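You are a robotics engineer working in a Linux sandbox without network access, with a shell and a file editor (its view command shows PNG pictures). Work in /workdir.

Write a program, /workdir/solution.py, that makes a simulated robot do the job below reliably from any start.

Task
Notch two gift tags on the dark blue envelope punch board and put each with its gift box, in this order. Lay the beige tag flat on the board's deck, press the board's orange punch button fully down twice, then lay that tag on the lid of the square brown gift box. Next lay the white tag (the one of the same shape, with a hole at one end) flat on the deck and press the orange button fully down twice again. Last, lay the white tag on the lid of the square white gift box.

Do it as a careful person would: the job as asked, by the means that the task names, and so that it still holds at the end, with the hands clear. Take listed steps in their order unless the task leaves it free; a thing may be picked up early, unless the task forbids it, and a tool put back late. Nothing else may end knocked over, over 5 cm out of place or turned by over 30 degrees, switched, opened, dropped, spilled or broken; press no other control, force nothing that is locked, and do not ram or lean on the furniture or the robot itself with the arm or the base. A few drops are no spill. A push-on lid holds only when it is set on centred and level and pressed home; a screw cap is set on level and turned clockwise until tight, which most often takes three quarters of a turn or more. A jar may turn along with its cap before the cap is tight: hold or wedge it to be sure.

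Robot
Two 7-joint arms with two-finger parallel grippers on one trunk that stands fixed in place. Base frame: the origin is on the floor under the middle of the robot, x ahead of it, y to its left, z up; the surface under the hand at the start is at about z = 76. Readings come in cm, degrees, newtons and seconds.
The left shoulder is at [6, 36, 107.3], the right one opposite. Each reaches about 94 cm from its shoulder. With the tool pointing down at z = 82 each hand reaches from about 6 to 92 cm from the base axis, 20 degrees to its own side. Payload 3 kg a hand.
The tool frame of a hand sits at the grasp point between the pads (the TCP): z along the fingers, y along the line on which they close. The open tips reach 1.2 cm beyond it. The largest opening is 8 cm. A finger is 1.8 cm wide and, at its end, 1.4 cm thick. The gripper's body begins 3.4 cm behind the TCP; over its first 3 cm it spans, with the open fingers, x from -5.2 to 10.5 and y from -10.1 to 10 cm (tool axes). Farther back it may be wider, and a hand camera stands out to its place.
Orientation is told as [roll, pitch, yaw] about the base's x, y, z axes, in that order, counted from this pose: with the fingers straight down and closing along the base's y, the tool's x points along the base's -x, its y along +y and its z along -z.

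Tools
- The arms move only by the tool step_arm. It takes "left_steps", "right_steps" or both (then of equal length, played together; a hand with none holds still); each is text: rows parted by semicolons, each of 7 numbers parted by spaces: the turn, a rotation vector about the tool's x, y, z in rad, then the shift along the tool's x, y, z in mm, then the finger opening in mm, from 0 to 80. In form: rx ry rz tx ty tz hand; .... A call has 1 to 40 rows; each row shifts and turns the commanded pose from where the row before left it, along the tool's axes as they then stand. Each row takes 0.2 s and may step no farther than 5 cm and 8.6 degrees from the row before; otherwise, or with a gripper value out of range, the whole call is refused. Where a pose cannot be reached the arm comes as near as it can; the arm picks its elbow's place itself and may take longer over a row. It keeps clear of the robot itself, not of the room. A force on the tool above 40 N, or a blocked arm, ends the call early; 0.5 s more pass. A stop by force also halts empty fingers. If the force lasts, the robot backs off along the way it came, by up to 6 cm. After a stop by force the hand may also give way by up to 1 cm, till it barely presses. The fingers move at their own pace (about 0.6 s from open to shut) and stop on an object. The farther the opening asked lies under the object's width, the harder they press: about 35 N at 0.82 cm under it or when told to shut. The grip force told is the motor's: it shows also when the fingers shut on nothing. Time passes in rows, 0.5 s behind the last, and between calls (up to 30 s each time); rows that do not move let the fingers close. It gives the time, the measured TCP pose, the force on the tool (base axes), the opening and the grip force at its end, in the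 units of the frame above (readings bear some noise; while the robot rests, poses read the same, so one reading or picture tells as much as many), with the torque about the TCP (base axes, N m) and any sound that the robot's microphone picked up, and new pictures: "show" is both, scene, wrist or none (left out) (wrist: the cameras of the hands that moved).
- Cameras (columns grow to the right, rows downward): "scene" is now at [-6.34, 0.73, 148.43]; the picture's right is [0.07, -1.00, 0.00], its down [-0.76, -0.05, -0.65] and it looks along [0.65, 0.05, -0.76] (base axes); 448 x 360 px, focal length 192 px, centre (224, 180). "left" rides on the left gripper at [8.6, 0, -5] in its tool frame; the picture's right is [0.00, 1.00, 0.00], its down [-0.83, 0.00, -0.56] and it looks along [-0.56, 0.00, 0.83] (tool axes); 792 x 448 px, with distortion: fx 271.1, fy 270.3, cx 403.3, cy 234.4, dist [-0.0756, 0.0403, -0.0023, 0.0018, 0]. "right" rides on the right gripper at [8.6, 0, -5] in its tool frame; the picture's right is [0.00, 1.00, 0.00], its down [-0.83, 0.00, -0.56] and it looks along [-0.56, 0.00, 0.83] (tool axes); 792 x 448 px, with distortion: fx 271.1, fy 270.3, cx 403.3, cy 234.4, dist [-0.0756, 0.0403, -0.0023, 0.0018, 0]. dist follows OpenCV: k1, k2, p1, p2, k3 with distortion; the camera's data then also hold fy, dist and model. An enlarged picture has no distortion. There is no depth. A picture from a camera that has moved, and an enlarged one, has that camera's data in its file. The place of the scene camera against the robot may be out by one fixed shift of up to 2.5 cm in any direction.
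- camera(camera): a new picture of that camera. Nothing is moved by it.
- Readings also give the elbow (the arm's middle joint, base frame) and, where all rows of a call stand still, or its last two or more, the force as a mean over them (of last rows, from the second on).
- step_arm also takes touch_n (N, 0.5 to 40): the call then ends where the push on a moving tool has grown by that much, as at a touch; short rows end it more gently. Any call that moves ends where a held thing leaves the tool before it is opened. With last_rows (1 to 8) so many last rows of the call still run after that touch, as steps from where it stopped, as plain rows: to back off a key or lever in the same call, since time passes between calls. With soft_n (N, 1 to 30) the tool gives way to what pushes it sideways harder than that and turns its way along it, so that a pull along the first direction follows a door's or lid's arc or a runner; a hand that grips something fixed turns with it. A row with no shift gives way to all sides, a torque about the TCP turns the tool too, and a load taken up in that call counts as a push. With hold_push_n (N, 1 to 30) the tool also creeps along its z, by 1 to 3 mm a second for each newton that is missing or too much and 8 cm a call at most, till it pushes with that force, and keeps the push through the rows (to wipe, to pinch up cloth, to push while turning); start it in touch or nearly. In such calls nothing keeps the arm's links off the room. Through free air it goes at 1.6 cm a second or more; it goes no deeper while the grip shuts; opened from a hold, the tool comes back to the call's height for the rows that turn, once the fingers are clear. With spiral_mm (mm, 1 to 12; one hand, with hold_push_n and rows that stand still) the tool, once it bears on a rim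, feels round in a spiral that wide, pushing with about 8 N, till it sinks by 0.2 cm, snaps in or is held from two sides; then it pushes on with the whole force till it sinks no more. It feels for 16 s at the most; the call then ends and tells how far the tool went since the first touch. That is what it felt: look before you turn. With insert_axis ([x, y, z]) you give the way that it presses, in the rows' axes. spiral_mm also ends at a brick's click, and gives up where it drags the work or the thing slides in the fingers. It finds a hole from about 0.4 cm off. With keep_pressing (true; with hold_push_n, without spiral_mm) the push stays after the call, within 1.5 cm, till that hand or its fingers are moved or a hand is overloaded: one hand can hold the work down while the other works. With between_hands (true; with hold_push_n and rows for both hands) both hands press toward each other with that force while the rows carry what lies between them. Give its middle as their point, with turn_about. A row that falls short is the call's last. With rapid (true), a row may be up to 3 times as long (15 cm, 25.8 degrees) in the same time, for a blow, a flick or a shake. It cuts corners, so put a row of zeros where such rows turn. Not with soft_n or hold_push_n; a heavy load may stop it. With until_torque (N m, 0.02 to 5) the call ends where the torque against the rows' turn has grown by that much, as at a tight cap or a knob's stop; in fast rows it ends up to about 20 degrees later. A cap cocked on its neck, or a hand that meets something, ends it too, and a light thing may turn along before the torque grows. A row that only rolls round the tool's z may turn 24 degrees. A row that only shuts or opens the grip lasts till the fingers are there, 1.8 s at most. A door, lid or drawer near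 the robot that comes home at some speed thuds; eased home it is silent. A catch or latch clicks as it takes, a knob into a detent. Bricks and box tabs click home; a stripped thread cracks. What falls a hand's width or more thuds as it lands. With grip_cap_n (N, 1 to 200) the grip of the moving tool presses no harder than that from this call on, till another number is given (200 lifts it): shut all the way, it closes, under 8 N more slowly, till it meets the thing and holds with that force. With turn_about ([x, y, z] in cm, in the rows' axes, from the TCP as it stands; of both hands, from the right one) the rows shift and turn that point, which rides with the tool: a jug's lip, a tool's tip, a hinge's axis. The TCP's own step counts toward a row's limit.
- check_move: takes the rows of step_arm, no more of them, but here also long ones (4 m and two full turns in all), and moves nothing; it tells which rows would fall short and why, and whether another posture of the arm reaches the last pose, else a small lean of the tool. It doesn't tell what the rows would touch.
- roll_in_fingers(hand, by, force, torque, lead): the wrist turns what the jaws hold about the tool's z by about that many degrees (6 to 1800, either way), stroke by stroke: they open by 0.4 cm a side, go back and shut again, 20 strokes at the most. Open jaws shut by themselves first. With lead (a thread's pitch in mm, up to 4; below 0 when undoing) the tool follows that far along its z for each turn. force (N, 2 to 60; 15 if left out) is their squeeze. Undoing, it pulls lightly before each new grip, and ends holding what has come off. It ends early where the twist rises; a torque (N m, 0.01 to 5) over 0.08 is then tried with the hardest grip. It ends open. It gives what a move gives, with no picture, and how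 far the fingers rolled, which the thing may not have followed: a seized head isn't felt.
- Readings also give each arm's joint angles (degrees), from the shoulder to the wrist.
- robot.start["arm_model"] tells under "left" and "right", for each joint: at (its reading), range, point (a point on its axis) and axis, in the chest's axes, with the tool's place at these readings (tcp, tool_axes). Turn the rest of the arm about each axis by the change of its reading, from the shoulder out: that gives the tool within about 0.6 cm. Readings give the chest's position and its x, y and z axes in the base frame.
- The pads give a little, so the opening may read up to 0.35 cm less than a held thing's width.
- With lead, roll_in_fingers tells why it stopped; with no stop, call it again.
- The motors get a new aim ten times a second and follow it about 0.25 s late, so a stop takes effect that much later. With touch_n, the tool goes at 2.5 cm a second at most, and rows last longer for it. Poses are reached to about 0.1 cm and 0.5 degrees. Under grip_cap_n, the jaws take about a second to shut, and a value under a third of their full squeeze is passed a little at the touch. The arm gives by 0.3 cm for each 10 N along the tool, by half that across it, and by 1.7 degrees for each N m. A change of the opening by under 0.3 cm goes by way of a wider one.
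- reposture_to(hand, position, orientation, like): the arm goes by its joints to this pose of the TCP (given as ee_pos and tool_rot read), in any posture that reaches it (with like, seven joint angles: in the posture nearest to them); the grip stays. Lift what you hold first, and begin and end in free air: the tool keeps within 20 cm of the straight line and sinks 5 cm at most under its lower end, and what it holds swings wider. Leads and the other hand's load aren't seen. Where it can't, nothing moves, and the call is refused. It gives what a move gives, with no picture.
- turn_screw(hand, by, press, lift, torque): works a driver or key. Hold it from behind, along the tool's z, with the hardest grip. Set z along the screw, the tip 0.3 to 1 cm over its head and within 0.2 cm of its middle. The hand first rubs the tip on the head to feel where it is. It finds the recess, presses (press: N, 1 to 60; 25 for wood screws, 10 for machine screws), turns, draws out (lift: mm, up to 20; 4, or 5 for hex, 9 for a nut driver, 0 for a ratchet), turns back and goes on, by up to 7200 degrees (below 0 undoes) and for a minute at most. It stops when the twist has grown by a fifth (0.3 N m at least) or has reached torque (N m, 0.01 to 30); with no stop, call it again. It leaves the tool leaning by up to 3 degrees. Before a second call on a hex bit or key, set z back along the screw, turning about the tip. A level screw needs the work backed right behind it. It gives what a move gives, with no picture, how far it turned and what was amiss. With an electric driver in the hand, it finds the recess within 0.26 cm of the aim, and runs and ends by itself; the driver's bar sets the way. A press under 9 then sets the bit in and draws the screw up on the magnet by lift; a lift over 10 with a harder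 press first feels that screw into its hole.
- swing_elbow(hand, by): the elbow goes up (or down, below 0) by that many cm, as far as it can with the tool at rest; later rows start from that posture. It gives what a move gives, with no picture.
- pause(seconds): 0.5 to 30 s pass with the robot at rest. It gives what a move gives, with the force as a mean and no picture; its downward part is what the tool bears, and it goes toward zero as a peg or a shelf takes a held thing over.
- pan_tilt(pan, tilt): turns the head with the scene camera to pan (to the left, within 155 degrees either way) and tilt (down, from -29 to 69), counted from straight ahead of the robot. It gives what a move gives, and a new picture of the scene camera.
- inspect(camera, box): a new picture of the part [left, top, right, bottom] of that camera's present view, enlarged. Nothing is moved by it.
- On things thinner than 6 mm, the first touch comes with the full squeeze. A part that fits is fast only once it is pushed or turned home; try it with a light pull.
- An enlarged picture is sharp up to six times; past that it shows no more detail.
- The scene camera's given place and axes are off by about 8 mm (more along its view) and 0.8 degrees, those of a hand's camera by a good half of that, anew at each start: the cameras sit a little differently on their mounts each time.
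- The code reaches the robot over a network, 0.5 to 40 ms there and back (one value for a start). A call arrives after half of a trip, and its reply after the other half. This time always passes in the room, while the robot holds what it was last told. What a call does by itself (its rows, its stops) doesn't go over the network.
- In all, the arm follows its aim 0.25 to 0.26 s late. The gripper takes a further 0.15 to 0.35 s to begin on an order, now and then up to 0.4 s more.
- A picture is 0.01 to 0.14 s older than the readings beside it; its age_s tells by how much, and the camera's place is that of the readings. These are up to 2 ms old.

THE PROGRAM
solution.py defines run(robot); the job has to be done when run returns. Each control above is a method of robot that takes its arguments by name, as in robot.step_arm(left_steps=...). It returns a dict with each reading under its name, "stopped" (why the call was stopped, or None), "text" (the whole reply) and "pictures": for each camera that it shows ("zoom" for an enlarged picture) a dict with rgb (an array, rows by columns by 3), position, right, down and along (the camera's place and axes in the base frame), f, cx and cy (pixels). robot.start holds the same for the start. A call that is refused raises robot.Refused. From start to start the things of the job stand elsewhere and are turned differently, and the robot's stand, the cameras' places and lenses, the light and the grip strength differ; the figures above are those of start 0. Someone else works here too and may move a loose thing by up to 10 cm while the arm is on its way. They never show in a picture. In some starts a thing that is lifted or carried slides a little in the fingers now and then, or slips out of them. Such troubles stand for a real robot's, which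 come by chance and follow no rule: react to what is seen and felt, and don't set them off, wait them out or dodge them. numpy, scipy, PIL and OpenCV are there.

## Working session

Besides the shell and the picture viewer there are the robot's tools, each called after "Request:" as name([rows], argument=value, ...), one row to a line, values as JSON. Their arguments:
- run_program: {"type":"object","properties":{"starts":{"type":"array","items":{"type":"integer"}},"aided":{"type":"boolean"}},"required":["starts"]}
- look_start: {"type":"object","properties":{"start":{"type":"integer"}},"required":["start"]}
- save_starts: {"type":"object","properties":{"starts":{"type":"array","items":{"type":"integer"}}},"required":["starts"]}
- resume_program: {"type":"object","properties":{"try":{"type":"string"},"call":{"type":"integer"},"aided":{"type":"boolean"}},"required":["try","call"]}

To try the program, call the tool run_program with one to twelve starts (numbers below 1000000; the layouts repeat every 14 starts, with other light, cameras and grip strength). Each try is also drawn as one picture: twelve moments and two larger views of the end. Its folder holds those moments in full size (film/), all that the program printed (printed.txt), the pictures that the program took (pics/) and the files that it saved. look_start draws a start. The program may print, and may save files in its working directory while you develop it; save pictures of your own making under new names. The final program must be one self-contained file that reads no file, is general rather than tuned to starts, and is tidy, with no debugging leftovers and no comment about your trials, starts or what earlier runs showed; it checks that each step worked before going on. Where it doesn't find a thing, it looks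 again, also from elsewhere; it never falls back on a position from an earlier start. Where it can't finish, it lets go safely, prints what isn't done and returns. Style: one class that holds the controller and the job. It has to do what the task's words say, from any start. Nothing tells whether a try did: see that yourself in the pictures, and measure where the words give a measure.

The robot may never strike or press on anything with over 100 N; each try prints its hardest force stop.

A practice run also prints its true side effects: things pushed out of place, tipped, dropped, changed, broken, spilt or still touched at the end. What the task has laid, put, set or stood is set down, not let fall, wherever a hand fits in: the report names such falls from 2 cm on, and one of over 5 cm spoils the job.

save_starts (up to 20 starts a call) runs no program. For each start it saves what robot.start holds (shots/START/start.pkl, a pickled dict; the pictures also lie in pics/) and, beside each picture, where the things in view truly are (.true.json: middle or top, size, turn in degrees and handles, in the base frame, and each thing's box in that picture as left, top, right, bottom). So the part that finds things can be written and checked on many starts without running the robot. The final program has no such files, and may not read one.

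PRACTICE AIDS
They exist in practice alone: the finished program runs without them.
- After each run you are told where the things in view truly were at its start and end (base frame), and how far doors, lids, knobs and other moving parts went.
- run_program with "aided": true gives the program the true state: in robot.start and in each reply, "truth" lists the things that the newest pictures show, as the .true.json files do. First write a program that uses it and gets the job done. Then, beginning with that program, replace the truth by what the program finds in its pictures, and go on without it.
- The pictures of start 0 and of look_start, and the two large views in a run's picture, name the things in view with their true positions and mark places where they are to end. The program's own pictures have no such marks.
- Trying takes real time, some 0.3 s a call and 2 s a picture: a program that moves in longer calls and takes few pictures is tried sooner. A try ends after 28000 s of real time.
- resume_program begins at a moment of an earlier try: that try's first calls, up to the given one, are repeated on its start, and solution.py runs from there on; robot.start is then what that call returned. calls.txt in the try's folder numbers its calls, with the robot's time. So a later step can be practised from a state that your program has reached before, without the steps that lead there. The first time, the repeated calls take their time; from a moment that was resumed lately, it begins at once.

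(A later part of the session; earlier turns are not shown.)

```bash
cd /workdir && cat mk.sh && wc -l src/*.py && cat src/head.py src/geom.py src/vision.py
```

```text
#!/bin/bash
# mk.sh [extra parts...] : builds solution.py
cd /workdir/src; cat head.py geom.py vision.py things.py arms.py job.py > ../clean.py
cp ../clean.py ../solution.py
for p in "$@"; do cat $p.py >> ../solution.py; done
python3 -m py_compile ../solution.py && wc -l ../clean.py
  158 src/arms.py
    3 src/cases.py
   50 src/debug.py
    6 src/debug_run.py
   32 src/drops.py
   73 src/geom.py
   85 src/head.py
    1 src/ids.py
  409 src/job.py
  148 src/things.py
    8 src/unw.py
  172 src/vision.py
 1145 total
"""Notch two gift tags on the envelope punch board and lay each on its gift box.

Lengths are in cm, angles in degrees and forces in N, all in the robot's base frame.
Things are found by fitting their outlines to the edges in the hand cameras' pictures;
heights are confirmed by touch. A tag is held by its two long edges.
"""
from itertools import product
from types import SimpleNamespace

import cv2
import numpy as np
from scipy.spatial.transform import Rotation

UP = np.array([0.0, 0.0, 1.0])
FINGERS_DOWN = np.diag([-1.0, 1.0, -1.0])
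SIDE = {"left": 1, "right": -1}
OTHER_HAND = {"left": "right", "right": "left"}
TAGS = ("beige tag", "white tag")
BOXES = ("brown box", "white box")
BOARD = "punch board"

# Heights above the floor.
TABLE_TOP = 76.0
DECK_TOP = TABLE_TOP + 1.2
LID_TOP = TABLE_TOP + 3.7
BUTTON_TOP = TABLE_TOP + 3.7

# Outlines run anticlockwise. A tag's x points from its middle to its eyelet; the
# board's origin lies under its button, and its x points away from its deck.
TAG_OUTLINE = ((-4.5, -2.7), (3.2, -2.7), (4.5, -1.4), (4.5, 1.4), (3.2, 2.7), (-4.5, 2.7))
LID_OUTLINE = ((-3.8, -3.8), (3.8, -3.8), (3.8, 3.8), (-3.8, 3.8))
BOARD_OUTLINE = ((-15.1, -13.1), (2.1, -13.1), (2.1, 12.9), (-15.1, 12.9))
TAG_WIDTH = 5.4
TAG_THICKNESS = 0.2
EYELET = np.array([3.65, 0.0, 0.0])
DECK_MIDDLE = np.array([-9.0, 1.0, 0.0])
BUTTON_TRAVEL = 0.8
BUTTON_STOP_FORCE = 17.0

# Rectangles in a thing's own axes: lowest x and y, highest x and y.
TAG_AREA = ((-4.5, -2.7), (4.5, 2.7))
LID_AREA = ((-3.8, -3.8), (3.8, 3.8))
BOARD_AREA = ((-15.2, -13.2), (2.2, 13.0))
DECK_AREA = ((-15.2, -11.0), (-2.3, 13.0))
PUNCH_AREA = ((-2.4, -13.2), (3.3, 13.0))
OPEN_GROUND = ((-48.0, -60.0), (-17.8, 45.0))
LANE_TO_DECK = ((-80.0, -5.5), (0.0, 11.5))

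# The gripper, in tool axes; openings are in mm. FINGER_PAD is the dark pad of a fully
# open finger, as (y, z) on the finger's face toward the camera.
OPEN, ROUND_TAG, LIGHT_GRIP, SHUT = 80, 66, 52, 0
FINGERTIP = 1.23
FINGER_HALF_WIDTH = 0.9
FINGER_PAD = ((3.24, -1.25), (3.92, -1.25), (4.885, -0.38), (4.875, 1.09), (3.79, 1.09))
FINGER_SPAN_AT_TIP = 4.8
FINGER_SPAN_AT_LID = 6.8

# The arms. Places are given for the left hand and mirrored for the right one.
SHOULDER = np.array([6.0, 36.0, 107.3])
ARM_LENGTH, WRIST_OFFSET, HAND_LENGTH = 71.9, 8.8, 20.7
SPARE_REACH = 1.2
CARRY_HEIGHT = LID_TOP + 0.8 + FINGERTIP
TRAVEL_HEIGHT = TABLE_TOP + 12.0
PARKING_PLACE = (38.0, 38.0, 104.0)
VIEWPOINTS = ((40.0, 18.0, 108.0), (52.0, 6.0, 102.0), (34.0, 30.0, 104.0), (60.0, 24.0, 104.0))
TABLE_MIDDLE, TABLE_REACH = np.array([58.0, 0.0, TABLE_TOP]), 42.0

# How far a fit may move a pose: x, y, z in cm, then about these axes in radians.
FIT_ON_PLANE = (3.0, 3.0, 0.02, 1e-4, 1e-4, 0.5)
FIT_LEVEL = (3.0, 3.0, 1.0, 1e-4, 1e-4, 0.5)
FIT_FREE = (3.0, 3.0, 2.0, 0.3, 0.3, 0.5)
FIT_SHIFT = (1.0, 1.0, 1.0, 0.01, 0.01, 0.01)


class TagJob:
    """The controller of both arms and their cameras, and the job that it does."""

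    def __init__(self, robot):
        self.robot = robot
        self.readings = dict(robot.start)
        self.opening = dict.fromkeys(SIDE, OPEN)
        self.camera_error = {}
        self.known = {}
        self.grasp_offset = 0.0

    # ------------------------------------------------------------------ geometry

    @staticmethod
    def heading(angle):
        return np.array([np.cos(np.radians(angle)), np.sin(np.radians(angle)), 0.0])

    @staticmethod
    def angle_of(vector):
        return np.degrees(np.arctan2(vector[1], vector[0]))

    @staticmethod
    def wrap(angle, middle=0.0, period=360.0):
        return (angle - middle + period / 2) % period - period / 2 + middle

    @staticmethod
    def turned(yaw):
        return Rotation.from_euler("z", yaw, degrees=True).as_matrix()

    @staticmethod
    def pose(pos, rot=np.eye(3)):
        return SimpleNamespace(pos=np.array(pos, float), rot=np.array(rot, float))

    @staticmethod
    def at_height(place, height):
        return np.array([place[0], place[1], height])

    @staticmethod
    def apart(one, other):
        return np.linalg.norm((one - other)[..., :2], axis=-1)

    @staticmethod
    def points_of(thing, points):
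        return thing.pos + np.asarray(points) @ thing.rot.T

    def yaw_of(self, thing):
        return self.angle_of(thing.rot[:, 0])

    @staticmethod
    def tilt_of(thing):
        return np.degrees(np.arccos(min(1.0, abs(thing.rot[2, 2]))))

    @staticmethod
    def lean_to(direction):
        """The rotation vector that takes the vertical to a direction."""
        axis = np.cross(UP, direction)
        return axis * np.arccos(min(1.0, direction[2])) / max(np.linalg.norm(axis), 1e-9)

    def outside(self, thing, area, points):
        """How far points lie outside a rectangle of a thing, seen from above; inside is < 0."""
        local = ((points - thing.pos) @ self.turned(self.yaw_of(thing)))[..., :2]
        return np.maximum(area[0] - local, local - area[1]).max(axis=-1)

    @staticmethod
    def outline(corners, spacing=0.3, closed=True):
        """Points along a polygon's sides, away from its corners, and their outward normals."""
        corners = np.c_[corners, np.zeros(len(corners))]
        sides = list(zip(corners, np.roll(corners, -1, axis=0)))
        points, normals = [], []
        for start, end in sides if closed else sides[:-1]:
            length = np.linalg.norm(end - start)
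            along = (end - start) / length
            for at in np.linspace(0.6 * spacing, length - 0.6 * spacing, round(length / spacing)):
                points.append(start + at * along)
                normals.append(np.cross(along, UP))
        return np.array(points), np.array(normals)

    @staticmethod
    def patch(half_x, half_y, spacing):
        """A grid of points over a rectangle round the origin, rows along y."""
        nx, ny = round(half_x / spacing), round(half_y / spacing)
        x, y = np.meshgrid(np.arange(-nx, nx + 1), np.arange(-ny, ny + 1))
        return np.stack([x, y, 0 * x], axis=-1) * spacing

    # ------------------------------------------------------------------ pictures

    def look(self, hand):
        """A new picture of a hand's camera, with its gradients and what the fingers hide."""
        picture = self.robot.camera(camera=hand)["pictures"][hand]
        colour = np.log(cv2.GaussianBlur(picture["rgb"].astype(np.float32), (0, 0), 1.0) + 10)
        view = SimpleNamespace(
            tool=self.tool(hand), origin=np.array(picture["position"]),
            axes=np.array([picture["right"], picture["down"], picture["along"]]),
            focal=np.array([picture["f"], picture.get("fy", picture["f"])]),
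            centre=np.array([picture["cx"], picture["cy"]]),
            lens=picture.get("dist", np.zeros(5)),
            clear=np.pad(np.ones(np.subtract(colour.shape[:2], 6), np.float32), 3))
        view = self.showing(view, colour)
        if hand not in self.camera_error and self.opening[hand] == OPEN:
            self.calibrate(hand, view)
        view.origin = view.origin + view.tool.rot @ self.camera_error.get(hand, np.zeros(3))
        half = self.width(hand) / 2
        finger = np.array([(0.8 * half - 0.2, -1.5), (0.8 * half - 0.2, 0.5), (half - 0.5, 1.35),
                           (half + 1.7, 1.35), (half + 1.7, -0.3), (half + 3.0, -2.0),
                           (half + 3.0, -3.8), (half - 0.3, -3.8)])
        for side in (1, -1):
            face = np.c_[np.full(len(finger), FINGER_HALF_WIDTH), finger * (side, 1)]
            view = self.without(view, self.points_of(view.tool, face))
        return view

    def calibrate(self, hand, view):
        """Find how far the camera is off its given place, from where it sees the open fingers."""
        points, normals = self.outline(FINGER_PAD, 0.1, closed=False)
        shape = np.r_[points, points * (-1, 1, 1)], np.r_[normals, normals * (-1, 1, 1)]
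        face = self.pose(view.tool.pos + FINGER_HALF_WIDTH * view.tool.rot[:, 0],
                         view.tool.rot[:, [1, 2, 0]])
        planes = [self.pose(face.pos + depth * face.rot[:, 2], face.rot)
                  for depth in np.arange(-1.2, 1.3, 0.3)]
        pads = self.best(self.fit(view, shape, guess, FIT_SHIFT) for plane in planes
                         for guess in self.search(view, shape, plane, 1.6, [0], 0.05, 1))
        if pads and pads.support > 0.55:
            self.camera_error[hand] = view.tool.rot.T @ (face.pos - pads.pos)

    @staticmethod
    def gradients(image):
        return cv2.Sobel(image, cv2.CV_32F, 1, 0) / 8, cv2.Sobel(image, cv2.CV_32F, 0, 1) / 8

    def showing(self, view, colour):
        """The view with another image in it."""
        return SimpleNamespace(**{**vars(view), "colour": colour, "slopes": self.gradients(colour)})

    def without(self, view, corners):
        """The view with a polygon in the room left out of all fits."""
        pixels = self.project(view, corners).round().astype(np.int32)
        clear = cv2.fillPoly(view.clear.copy(), [pixels], 0)
        return SimpleNamespace(**{**vars(view), "clear": clear})

    @staticmethod
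    def project(view, points):
        local = (points - view.origin) @ view.axes.T
        depth = np.maximum(local[..., 2], 1e-3)
        x, y = np.clip(local[..., 0] / depth, -3, 3), np.clip(local[..., 1] / depth, -3, 3)
        k1, k2, p1, p2, k3 = view.lens
        r2 = x * x + y * y
        radial = 1 + r2 * (k1 + r2 * (k2 + r2 * k3))
        bent = np.stack([x * radial + 2 * p1 * x * y + p2 * (r2 + 2 * x * x),
                         y * radial + 2 * p2 * x * y + p1 * (r2 + 2 * y * y)], axis=-1)
        return view.centre + view.focal * bent

    @staticmethod
    def sample(image, pixels):
        grid = np.asarray(pixels, np.float32)
        grid = grid if grid.ndim == 3 else grid.reshape(1, -1, 2)
        values = cv2.remap(image, grid, None, cv2.INTER_LINEAR, borderMode=cv2.BORDER_REPLICATE)
        return values.reshape(pixels.shape[:-1] + image.shape[2:])

    def colours(self, view, thing, points):
        """The log colours at those of these points of a thing that are in view."""
        pixels = self.project(view, self.points_of(thing, np.reshape(points, (-1, 3))))
        return self.sample(view.colour, pixels)[self.sample(view.clear, pixels) > 0.99]

    @staticmethod
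    def dark_spots(image, radius):
        """How much darker each pixel is than a whole circle round it."""
        ring = cv2.circle(np.zeros((2 * radius + 1,) * 2, np.uint8), (radius, radius), radius, 1)
        return np.maximum(cv2.erode(image, ring) - cv2.blur(image, (3, 3)), 0)

    def search(self, view, shape, plane, reach, turns, cell, count, eyelet=False):
        """The poses in a plane, within reach of its origin, where edges best follow a shape."""
        points, normals = shape
        rim = int(np.linalg.norm(points, axis=1).max() / cell) + 2
        half = (round(reach / cell) + rim) * cell
        pixels = self.project(view, self.points_of(plane, self.patch(half, half, cell)))
        flat = cv2.GaussianBlur(self.sample(view.colour, pixels), (0, 0), 0.6)
        clear = cv2.erode(self.sample(view.clear, pixels), np.ones((3, 3)))
        gx, gy = self.gradients(flat)
        xx, yy, xy = (gx * gx).mean(axis=2), (gy * gy).mean(axis=2), (gx * gy).mean(axis=2)
        field = np.dstack([xx - yy, 2 * xy]) * (clear / (xx + yy + 0.02 ** 2))[..., None]
        field = cv2.GaussianBlur(field, (0, 0), 0.7)
        spots = self.dark_spots(flat.mean(axis=2), round(0.7 / cell)) * clear * eyelet
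        spots = cv2.dilate(np.minimum(spots, 0.25), np.ones((3, 3)))
        scores = []
        for turn in turns:
            rot = self.turned(turn)
            column, row = ((points @ rot.T)[:, :2] / cell + rim).round().astype(int).T
            nx, ny = (normals @ rot.T)[:, :2].T
            stencil = np.zeros((2 * rim + 1, 2 * rim + 1, 3), np.float32)
            np.add.at(stencil, (row, column), np.c_[nx * nx - ny * ny, 2 * nx * ny, nx * 0 + 1])
            agree = cv2.matchTemplate(field, stencil[..., :2].copy(), cv2.TM_CCORR)
            seen = cv2.matchTemplate(clear, stencil[..., 2].copy(), cv2.TM_CCORR)
            score = agree / np.maximum(seen, 0.7 * len(points))
            if eyelet:
                column, row = ((rot @ EYELET)[:2] / cell + rim).round().astype(int)
                score += spots[row:row + len(score), column:column + len(score)]
            scores.append(score)
        best, best_turn = np.max(scores, axis=0), np.argmax(scores, axis=0)
        peaks = np.argwhere((best == cv2.dilate(best, np.ones((7, 7)))) & (best > 0.25))
        poses = []
        for row, column in sorted(peaks, key=lambda peak: -best[tuple(peak)])[:count]:
            offset = np.array([column, row, 0]) * cell - np.array([1, 1, 0]) * (half - rim * cell)
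            poses.append(self.pose(self.points_of(plane, offset),
                                   plane.rot @ self.turned(turns[best_turn[row, column]])))
        return poses

    def edges_near(self, view, points, tangents, reach):
        """For each point: the image normal, the offset of the best edge along it, its quality."""
        pixels = self.project(view, points)
        along = self.project(view, points + 0.05 * tangents) - pixels
        normal = along[:, ::-1] * (1, -1) / (np.linalg.norm(along, axis=1)[:, None] + 1e-9)
        offsets = np.linspace(-reach, reach, int(6 * reach) + 1)
        rays = pixels[:, None] + offsets[:, None] * normal[:, None]
        du, dv = (self.sample(slope, rays) for slope in view.slopes)
        nu, nv = normal[:, 0, None, None], normal[:, 1, None, None]
        across = ((du * nu + dv * nv) ** 2).mean(axis=2)
        askew = ((du * nv - dv * nu) ** 2).mean(axis=2)
        quality = np.maximum(across - askew, 0) / (across + askew + 0.015 ** 2)
        across = cv2.GaussianBlur(across, (7, 1), 1.5)
        quality *= across == cv2.dilate(across, np.ones((1, 7)))
        quality[:, [0, -1]] = 0
        best = np.argmax(quality * np.exp(-(offsets / reach) ** 2), axis=1)
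        seen = self.sample(view.clear, rays).min(axis=1) > 0.99
        return normal, offsets[best], quality[np.arange(len(best)), best] * seen, seen

    def fit(self, view, shape, start, freedom):
        """Settle a shape on the edges near it; support tells how well they bear it out."""
        points, normals = shape
        thing = self.pose(start.pos, start.rot)
        scale = view.focal[0] / np.linalg.norm(start.pos - view.origin)
        moved, prior = np.zeros(6), np.diag(np.power(freedom, -2.0))
        for reach in (0.5, 0.4, 0.3, 0.2, 0.1, 0.1):
            arms = points @ thing.rot.T
            at, tangents = thing.pos + arms, np.cross(UP, normals) @ thing.rot.T
            normal, offset, quality, seen = self.edges_near(
                view, at, tangents, max(2.5, reach * scale))
            pixels = self.project(view, at)
            shift = np.stack([((self.project(view, at + 0.01 * axis) - pixels) * normal).sum(1)
                              for axis in np.eye(3)], axis=1) / 0.01
            jacobian = np.c_[shift, np.cross(arms, shift)]
            miss = offset / 3
            for _ in range(4):
                weighted = jacobian.T * (0.3 * quality / (1 + miss ** 2))
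                step = np.linalg.solve(weighted @ jacobian + prior,
                                       weighted @ offset - prior @ moved)
                miss = offset - jacobian @ step
            moved += step
            thing.pos += step[:3]
            thing.rot = Rotation.from_rotvec(step[3:]).as_matrix() @ thing.rot
        tolerance = max(1.2, 0.08 * scale)
        thing.seen = seen.mean()
        thing.support = (quality / (1 + (miss / tolerance) ** 4)).sum() / max(seen.sum(), 1)
        return thing

    @staticmethod
    def best(fits):
        return max(fits, key=lambda thing: thing.support, default=None)
```

```bash
cd /workdir && cat src/things.py src/arms.py
```

```text
    # -------------------------------------------------------- things in pictures

    def rim_of(self, tag):
        return self.points_of(tag, self.outline(TAG_OUTLINE, 0.6)[0])

    def other_tag(self, name):
        return self.known[TAGS[1 - TAGS.index(name)]]

    def coincide(self, tag, other):
        turn = self.wrap(self.yaw_of(tag) - self.yaw_of(other), 0, 180)
        return self.apart(tag.pos, other.pos) < 2.5 and abs(turn) < 20

    def contrast(self, view, thing, corners):
        """A thing's log colour, and how it differs from that of the table round it."""
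        points, normals = self.outline(corners)
        inner = self.colours(view, thing, [points - gap * normals for gap in (0.5, 1.0)])
        outer = self.colours(view, thing, [points + gap * normals for gap in (1.0, 2.0, 3.0)])
        if not len(inner) or not len(outer):
        return np.median(inner, axis=0), np.median(inner, axis=0) - np.median(outer, axis=0)

    def whiteness(self, view, tag):
        red, _, blue = self.contrast(view, tag, TAG_OUTLINE)[1]
        return 2 * blue - red

    def eyelet_depth(self, view, tag):
        """How much darker the place of a tag's eyelet is than all round it."""
        circle = np.array([self.heading(angle) for angle in range(0, 360, 30)])
        ring = self.colours(view, tag, EYELET + 0.65 * circle)
        hole = self.colours(view, tag, EYELET + 0.2 * circle)
        if len(ring) < len(circle):
            return 0.0
        return ring.mean(axis=1).min() - hole.mean() if len(hole) else 0.0

    def fit_tag(self, view, guess):
        """The tag nearest to a guess, either way round; tilted only if that fits much better."""
        shape, fits = self.outline(TAG_OUTLINE), []
        for turn in (0, 180):
            start = self.pose(guess.pos, guess.rot @ self.turned(turn))
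            tag = self.fit(view, shape, start, FIT_LEVEL)
            if tag.support < 0.9:
                tilted = self.fit(view, shape, self.fit(view, shape, tag, FIT_FREE), FIT_FREE)
                tag = tilted if tilted.support > tag.support + 0.1 else tag
            tag.eyelet = self.eyelet_depth(view, tag)
            tag.score = tag.support * min(1.0, tag.seen / 0.7) + np.clip(tag.eyelet, 0, 0.4)
            fits.append(tag)
        return max(fits, key=lambda tag: tag.score)

    def is_plain(self, view, thing):
        face = self.colours(view, thing, self.patch(2.5, 2.0, 0.5))
        return len(face) > 20 and (face[:, 0] - face[:, 2]).std() < 0.12

    def rests(self, tag):
        """Whether a tag in this pose has anything to lie on: when tilted, a low surface."""
        lowest = self.rim_of(tag)[:, 2].min()
        return TABLE_TOP - 1.5 < lowest < (LID_TOP + 2.0 if self.tilt_of(tag) < 8 else DECK_TOP + 0.8)

    def is_tag(self, view, tag):
        by_edges = tag.support > 0.8 and tag.score > 0.88 and tag.seen > 0.95 and tag.eyelet > -0.15
        by_eyelet = tag.score > 0.8 and tag.eyelet > 0.25
        return (by_edges or by_eyelet) and self.rests(tag) and self.is_plain(view, tag)

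    def leaning_planes(self, view):
        """The planes, facing the camera, in which a tag could lean against a box."""
        for box in (self.known[name] for name in BOXES):
            for side, tilt in product(range(0, 360, 90), (27, 38, 52, 68)):
                rot = Rotation.from_euler("yz", (tilt, self.yaw_of(box) + side), True).as_matrix()
                edge = box.pos + LID_AREA[1][0] * self.heading(self.yaw_of(box) + side)
                slope = (LID_TOP - TABLE_TOP) / np.sin(np.radians(tilt))
                middle = self.at_height(edge, LID_TOP + TAG_THICKNESS) + (slope - 3.6) * rot[:, 0]
                sight = view.origin - middle
                if sight @ rot[:, 2] > 0.25 * np.linalg.norm(sight):
                    yield self.pose(middle, rot)

    def find_tags(self, view, near, reach, leaning=False):
        """The tags within reach of a pose, or leaning on a box, the likeliest first."""
        shape, cell, turns = self.outline(TAG_OUTLINE), max(0.15, reach / 130), range(0, 360, 8)
        guesses = [near]
        for top in (TABLE_TOP, DECK_TOP, LID_TOP):
            plane = self.pose(self.at_height(near.pos, top + TAG_THICKNESS))
            guesses += self.search(view, shape, plane, reach, turns, cell, 3, True)
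        for plane in self.leaning_planes(view) if leaning else ():
            guesses += self.search(view, shape, plane, 6.0, turns, 0.2, 1, True)
        fits = [self.fit_tag(view, guess) for guess in guesses]
        tags = []
        for tag in sorted(fits, key=lambda tag: -tag.score):
            if self.is_tag(view, tag) and not any(self.coincide(tag, other) for other in tags):
                tags.append(tag)
        return sorted(tags, key=lambda tag: 0.03 * self.apart(tag.pos, near.pos) - tag.score)

    def fit_lids(self, view, near, reach):
        shape, plane = self.outline(LID_OUTLINE), self.pose(self.at_height(near.pos, LID_TOP))
        guesses = self.search(view, shape, plane, reach, range(0, 90, 5), max(0.15, reach / 130), 12)
        lids = [self.fit(view, shape, guess, FIT_LEVEL) for guess in guesses]
        return [lid for lid in lids if abs(lid.pos[2] - LID_TOP) < 1.6]

    def lid_colour(self, view, lid):
        """The name of the box that has a lid of this colour, if any."""
        colour, against = self.contrast(view, lid, LID_OUTLINE)
        if against[1] < 0.1 or not self.is_plain(view, lid):
            return None
        if against[2] - against[0] > 0.17:
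            return "white box"
        return "brown box" if colour[0] - colour[2] > 0.33 else None

    def find_lids(self, name, view, near, reach):
        """The lids of that box's colour within reach of a pose, the likeliest first."""
        lids = [lid for lid in self.fit_lids(view, near, reach)
                if lid.support > 0.77 and lid.seen > 0.8 and self.lid_colour(view, lid) == name]
        return sorted(lids, key=lambda lid: -lid.support)

    def find_lid_under(self, view, tag, near):
        """The lid at about its known pose, seen past a tag that is held over it."""
        rim = self.points_of(tag, [(-5.1, -3, 0), (5.1, -3, 0), (5.1, 3, 0), (-5.1, 3, 0)])
        lid = self.best(self.fit_lids(self.without(view, rim), near, 1.5))
        return lid if lid and lid.support > 0.62 and lid.seen > 0.3 else None

    def find_boards(self, view, near, reach):
        """The board, as a list of one or none: a dark blue outline round an orange button."""
        grid = self.at_height(near.pos, BUTTON_TOP - 1.2) + self.patch(reach, reach, 0.4)
        pixels = self.project(view, grid)
        colour, clear = self.sample(view.colour, pixels), self.sample(view.clear, pixels)
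        redness = colour[..., 0] - colour[..., 2]
        orange, blue = clear * (redness > 1.1), clear * (redness < -0.2)
        likely = cv2.blur(orange, (11, 11)) * cv2.blur(blue, (41, 41))
        if likely.max() < 0.03:
            return []
        button = self.pose(self.at_height(grid.reshape(-1, 3)[likely.argmax()], DECK_TOP))
        red, green, blue_light = np.moveaxis(view.colour - np.median(colour[blue > 0], axis=0), 2, 0)
        navy = np.clip(blue_light - red - 0.4 * np.maximum(green, 0), -0.45, -0.15)
        navy_view, shape = self.showing(view, np.dstack([3 * navy] * 3)), self.outline(BOARD_OUTLINE)
        board = self.best(
            self.fit(navy_view, shape, guess, FIT_ON_PLANE)
            for guess in self.search(navy_view, shape, button, 2.8, range(-60, 61, 2), 0.2, 4))
        return [board] if board and board.support > 0.35 else []

    def find(self, name, view, near, reach):
        if name == BOARD:
            return self.find_boards(view, near, reach)
        if name in BOXES:
            return self.find_lids(name, view, near, reach)
        for leaning in (False, True):
            tags = [tag for tag in self.find_tags(view, near, reach, leaning)
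                    if not self.coincide(tag, self.other_tag(name))]
            if tags and tags[0].support > 0.85:
                break
        return tags

    # ---------------------------------------------------------------------- arms

    def tool(self, hand):
        turn = Rotation.from_euler("xyz", self.readings[f"{hand}_tool_rot"], degrees=True)
        return self.pose(self.readings[f"{hand}_ee_pos"], turn.as_matrix() @ FINGERS_DOWN)

    def width(self, hand):
        return self.readings[f"{hand}_width"]

    def holds_tag(self, hand):
        return self.opening[hand] == SHUT and abs(self.width(hand) - TAG_WIDTH) < 0.5

    @staticmethod
    def mirrored(hand, place):
        return np.multiply(place, (1, SIDE[hand], 1))

    def bearing(self, hand, place):
        return self.angle_of(place - self.mirrored(hand, SHOULDER))

    def spare_reach(self, hand, place, fingers=-UP):
        """How much farther the arm could stretch with the tool there, pointing that way."""
        wrist = place - HAND_LENGTH * fingers - self.mirrored(hand, SHOULDER)
        along = wrist @ fingers
        across = np.linalg.norm(np.cross(wrist, fingers), axis=-1)
        return ARM_LENGTH - np.hypot(across - WRIST_OFFSET, along)

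    def hand_for(self, *places):
        """The nearest hand among those that reach the places, the first place above all."""
        def effort(hand):
            spare = [self.spare_reach(hand, self.at_height(place, DECK_TOP + FINGERTIP))
                     for place in places]
            return [reach < 0.4 * SPARE_REACH for reach in spare], -sum(spare)
        return min(SIDE, key=effort)

    def easy_yaw(self, hand, place, yaw):
        """Of the two ways round to hold the fingers across a line, the one the wrist prefers."""
        return self.wrap(yaw, self.bearing(hand, place) - 20 * SIDE[hand], 180)

    def orientation(self, yaw, lean):
        return Rotation.from_rotvec(lean).as_matrix() @ self.turned(yaw) @ FINGERS_DOWN

    def middle_yaw(self, hand, place):
        """The yaw in the middle of the wrist's range."""
        return self.bearing(hand, place) - 45 * SIDE[hand]

    def attitude(self, hand):
        """The tool's yaw, counted within the wrist's range, and its lean as a rotation vector."""
        tool = self.tool(hand)
        lean = self.lean_to(-tool.rot[:, 2])
        upright = Rotation.from_rotvec(-lean).as_matrix() @ tool.rot @ FINGERS_DOWN
        return self.wrap(self.angle_of(upright[:, 0]), self.middle_yaw(hand, tool.pos)), lean

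    def play(self, hand, rows, **options):
        """Play rows of turn and shift with the present opening; False if they were stopped."""
        for first in range(0, len(rows), 40):
            text = ";".join(" ".join(f"{value:.5f}" for value in (*row, self.opening[hand]))
                            for row in rows[first:first + 40])
            reply = self.robot.step_arm(**{f"{hand}_steps": text}, **options)
            self.readings.update(reply)
            if reply["stopped"]:
                return False
        return True

    def shift_rows(self, hand, shift, stride):
        count = max(1, int(np.ceil(np.linalg.norm(shift) / stride)))
        return [[0, 0, 0, *(self.tool(hand).rot.T @ shift * 10 / count)]] * count

    def shift(self, hand, shift, stride, rest=0, **options):
        return self.play(hand, self.shift_rows(hand, shift, stride) + [[0] * 6] * rest, **options)

    def move(self, hand, places, yaw, lean=np.zeros(3), stride=4.0, turn_within=1.0):
        """Go straight through the places; True if the tool arrives.

        It turns evenly to the given yaw and lean within a share of the way.
        """
        path = np.vstack([self.tool(hand).pos, places])
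        covered = np.r_[0, np.cumsum(np.linalg.norm(np.diff(path, axis=0), axis=1) + 1e-6)]
        first_yaw, first_lean = self.attitude(hand)
        turn = np.hypot(yaw - first_yaw, np.degrees(np.linalg.norm(lean - first_lean)))
        count = int(np.ceil(max(covered[-1] / stride, turn / (7.5 * turn_within))))
        poses = []
        for share in np.linspace(0, 1, count + 1):
            turned = min(1.0, share / turn_within)
            poses.append(self.pose([np.interp(share * covered[-1], covered, axis) for axis in path.T],
                                   self.orientation(first_yaw + turned * (yaw - first_yaw),
                                                    first_lean + turned * (lean - first_lean))))
        self.play(hand, [[*Rotation.from_matrix(a.rot.T @ b.rot).as_rotvec(),
                          *(a.rot.T @ (b.pos - a.pos) * 10)] for a, b in zip(poses, poses[1:])])
        tool, aim = self.tool(hand), poses[-1]
        return np.linalg.norm(tool.pos - aim.pos) < 1.5 and np.linalg.norm(tool.rot - aim.rot) < 0.15

    def grip(self, hand, opening):
        self.opening[hand] = opening
        self.play(hand, [[0] * 6])

    def feel_down(self, hand, place, force=3, slack=0.6):
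        """Lower the tool toward a place; True if it touches there, or at most slack higher."""
        for _ in range(2):
            start = self.tool(hand).pos
            near = self.at_height(place, min(start[2], place[2] + slack + 0.2))
            rows = (self.shift_rows(hand, near - start, 0.2)
                    + self.shift_rows(hand, place - 0.8 * UP - near, 0.09))
            if self.play(hand, rows, touch_n=force):
                return False
            if self.tool(hand).pos[2] < place[2] + slack:
                return True
        return False

    def rise(self, hand, height):
        gain = height - self.tool(hand).pos[2]
        if gain > 0.2:
            self.play(hand, self.shift_rows(hand, min(gain, 1.5) * UP, 0.5)
                      + self.shift_rows(hand, max(gain - 1.5, 0) * UP, 3.0))

    def unwind(self, hand):
        """Bring an arm whose joints have run into their limits back to an easy posture."""
        self.rise(hand, PARKING_PLACE[2])
        self.readings.update(self.robot.reposture_to(
            hand=hand, position=self.mirrored(hand, PARKING_PLACE).tolist(), orientation=[0, 0, 0],
            like=list(self.robot.start[f"{hand}_joint angles"])))

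    def park(self, hand):
        place = self.mirrored(hand, PARKING_PLACE)
        if np.linalg.norm(self.tool(hand).pos - place) > 3.0:
            self.rise(hand, TRAVEL_HEIGHT)
            self.opening[hand] = OPEN
            self.move(hand, place, 0.0)

    def travel(self, hand, place, yaw, lean=np.zeros(3), opening=OPEN):
        """Bring an empty hand to a place above the things, with the other hand out of its way."""
        self.park(OTHER_HAND[hand])
        self.rise(hand, TRAVEL_HEIGHT)
        self.opening[hand] = opening
        if not self.move(hand, place, yaw, lean):
            self.unwind(hand)
            self.move(hand, place, yaw, lean)

    def poise_fingertip(self, hand, point, yaw):
        """Hold the shut fingers over a point, leaning only as far as the reach requires.

        Returns the tool's place at which the fingertip would touch that point.
        """
        bearing = self.bearing(hand, point)
        axis = np.cross(-UP, self.heading(bearing))
        for angle in range(0, 46):
            lean = np.radians(angle) * axis
            fingers = Rotation.from_rotvec(lean).apply(-UP)
            if self.spare_reach(hand, point + 0.5 * UP, fingers) > SPARE_REACH:
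                break
        if angle > 0:
            yaw = bearing - 180 * SIDE[hand] * (angle > 10)
        edge = FINGER_HALF_WIDTH * min(1.0, angle / 4) * np.cross(fingers, axis)
        place = point - FINGERTIP * fingers - edge
        self.travel(hand, place + 14 * UP - 0.3 * angle * self.heading(bearing), yaw, lean, SHUT)
        above = self.at_height(place, max(CARRY_HEIGHT, place[2] + 2.0))
        self.move(hand, [above + 4 * UP, above], yaw, lean)
        return place
```

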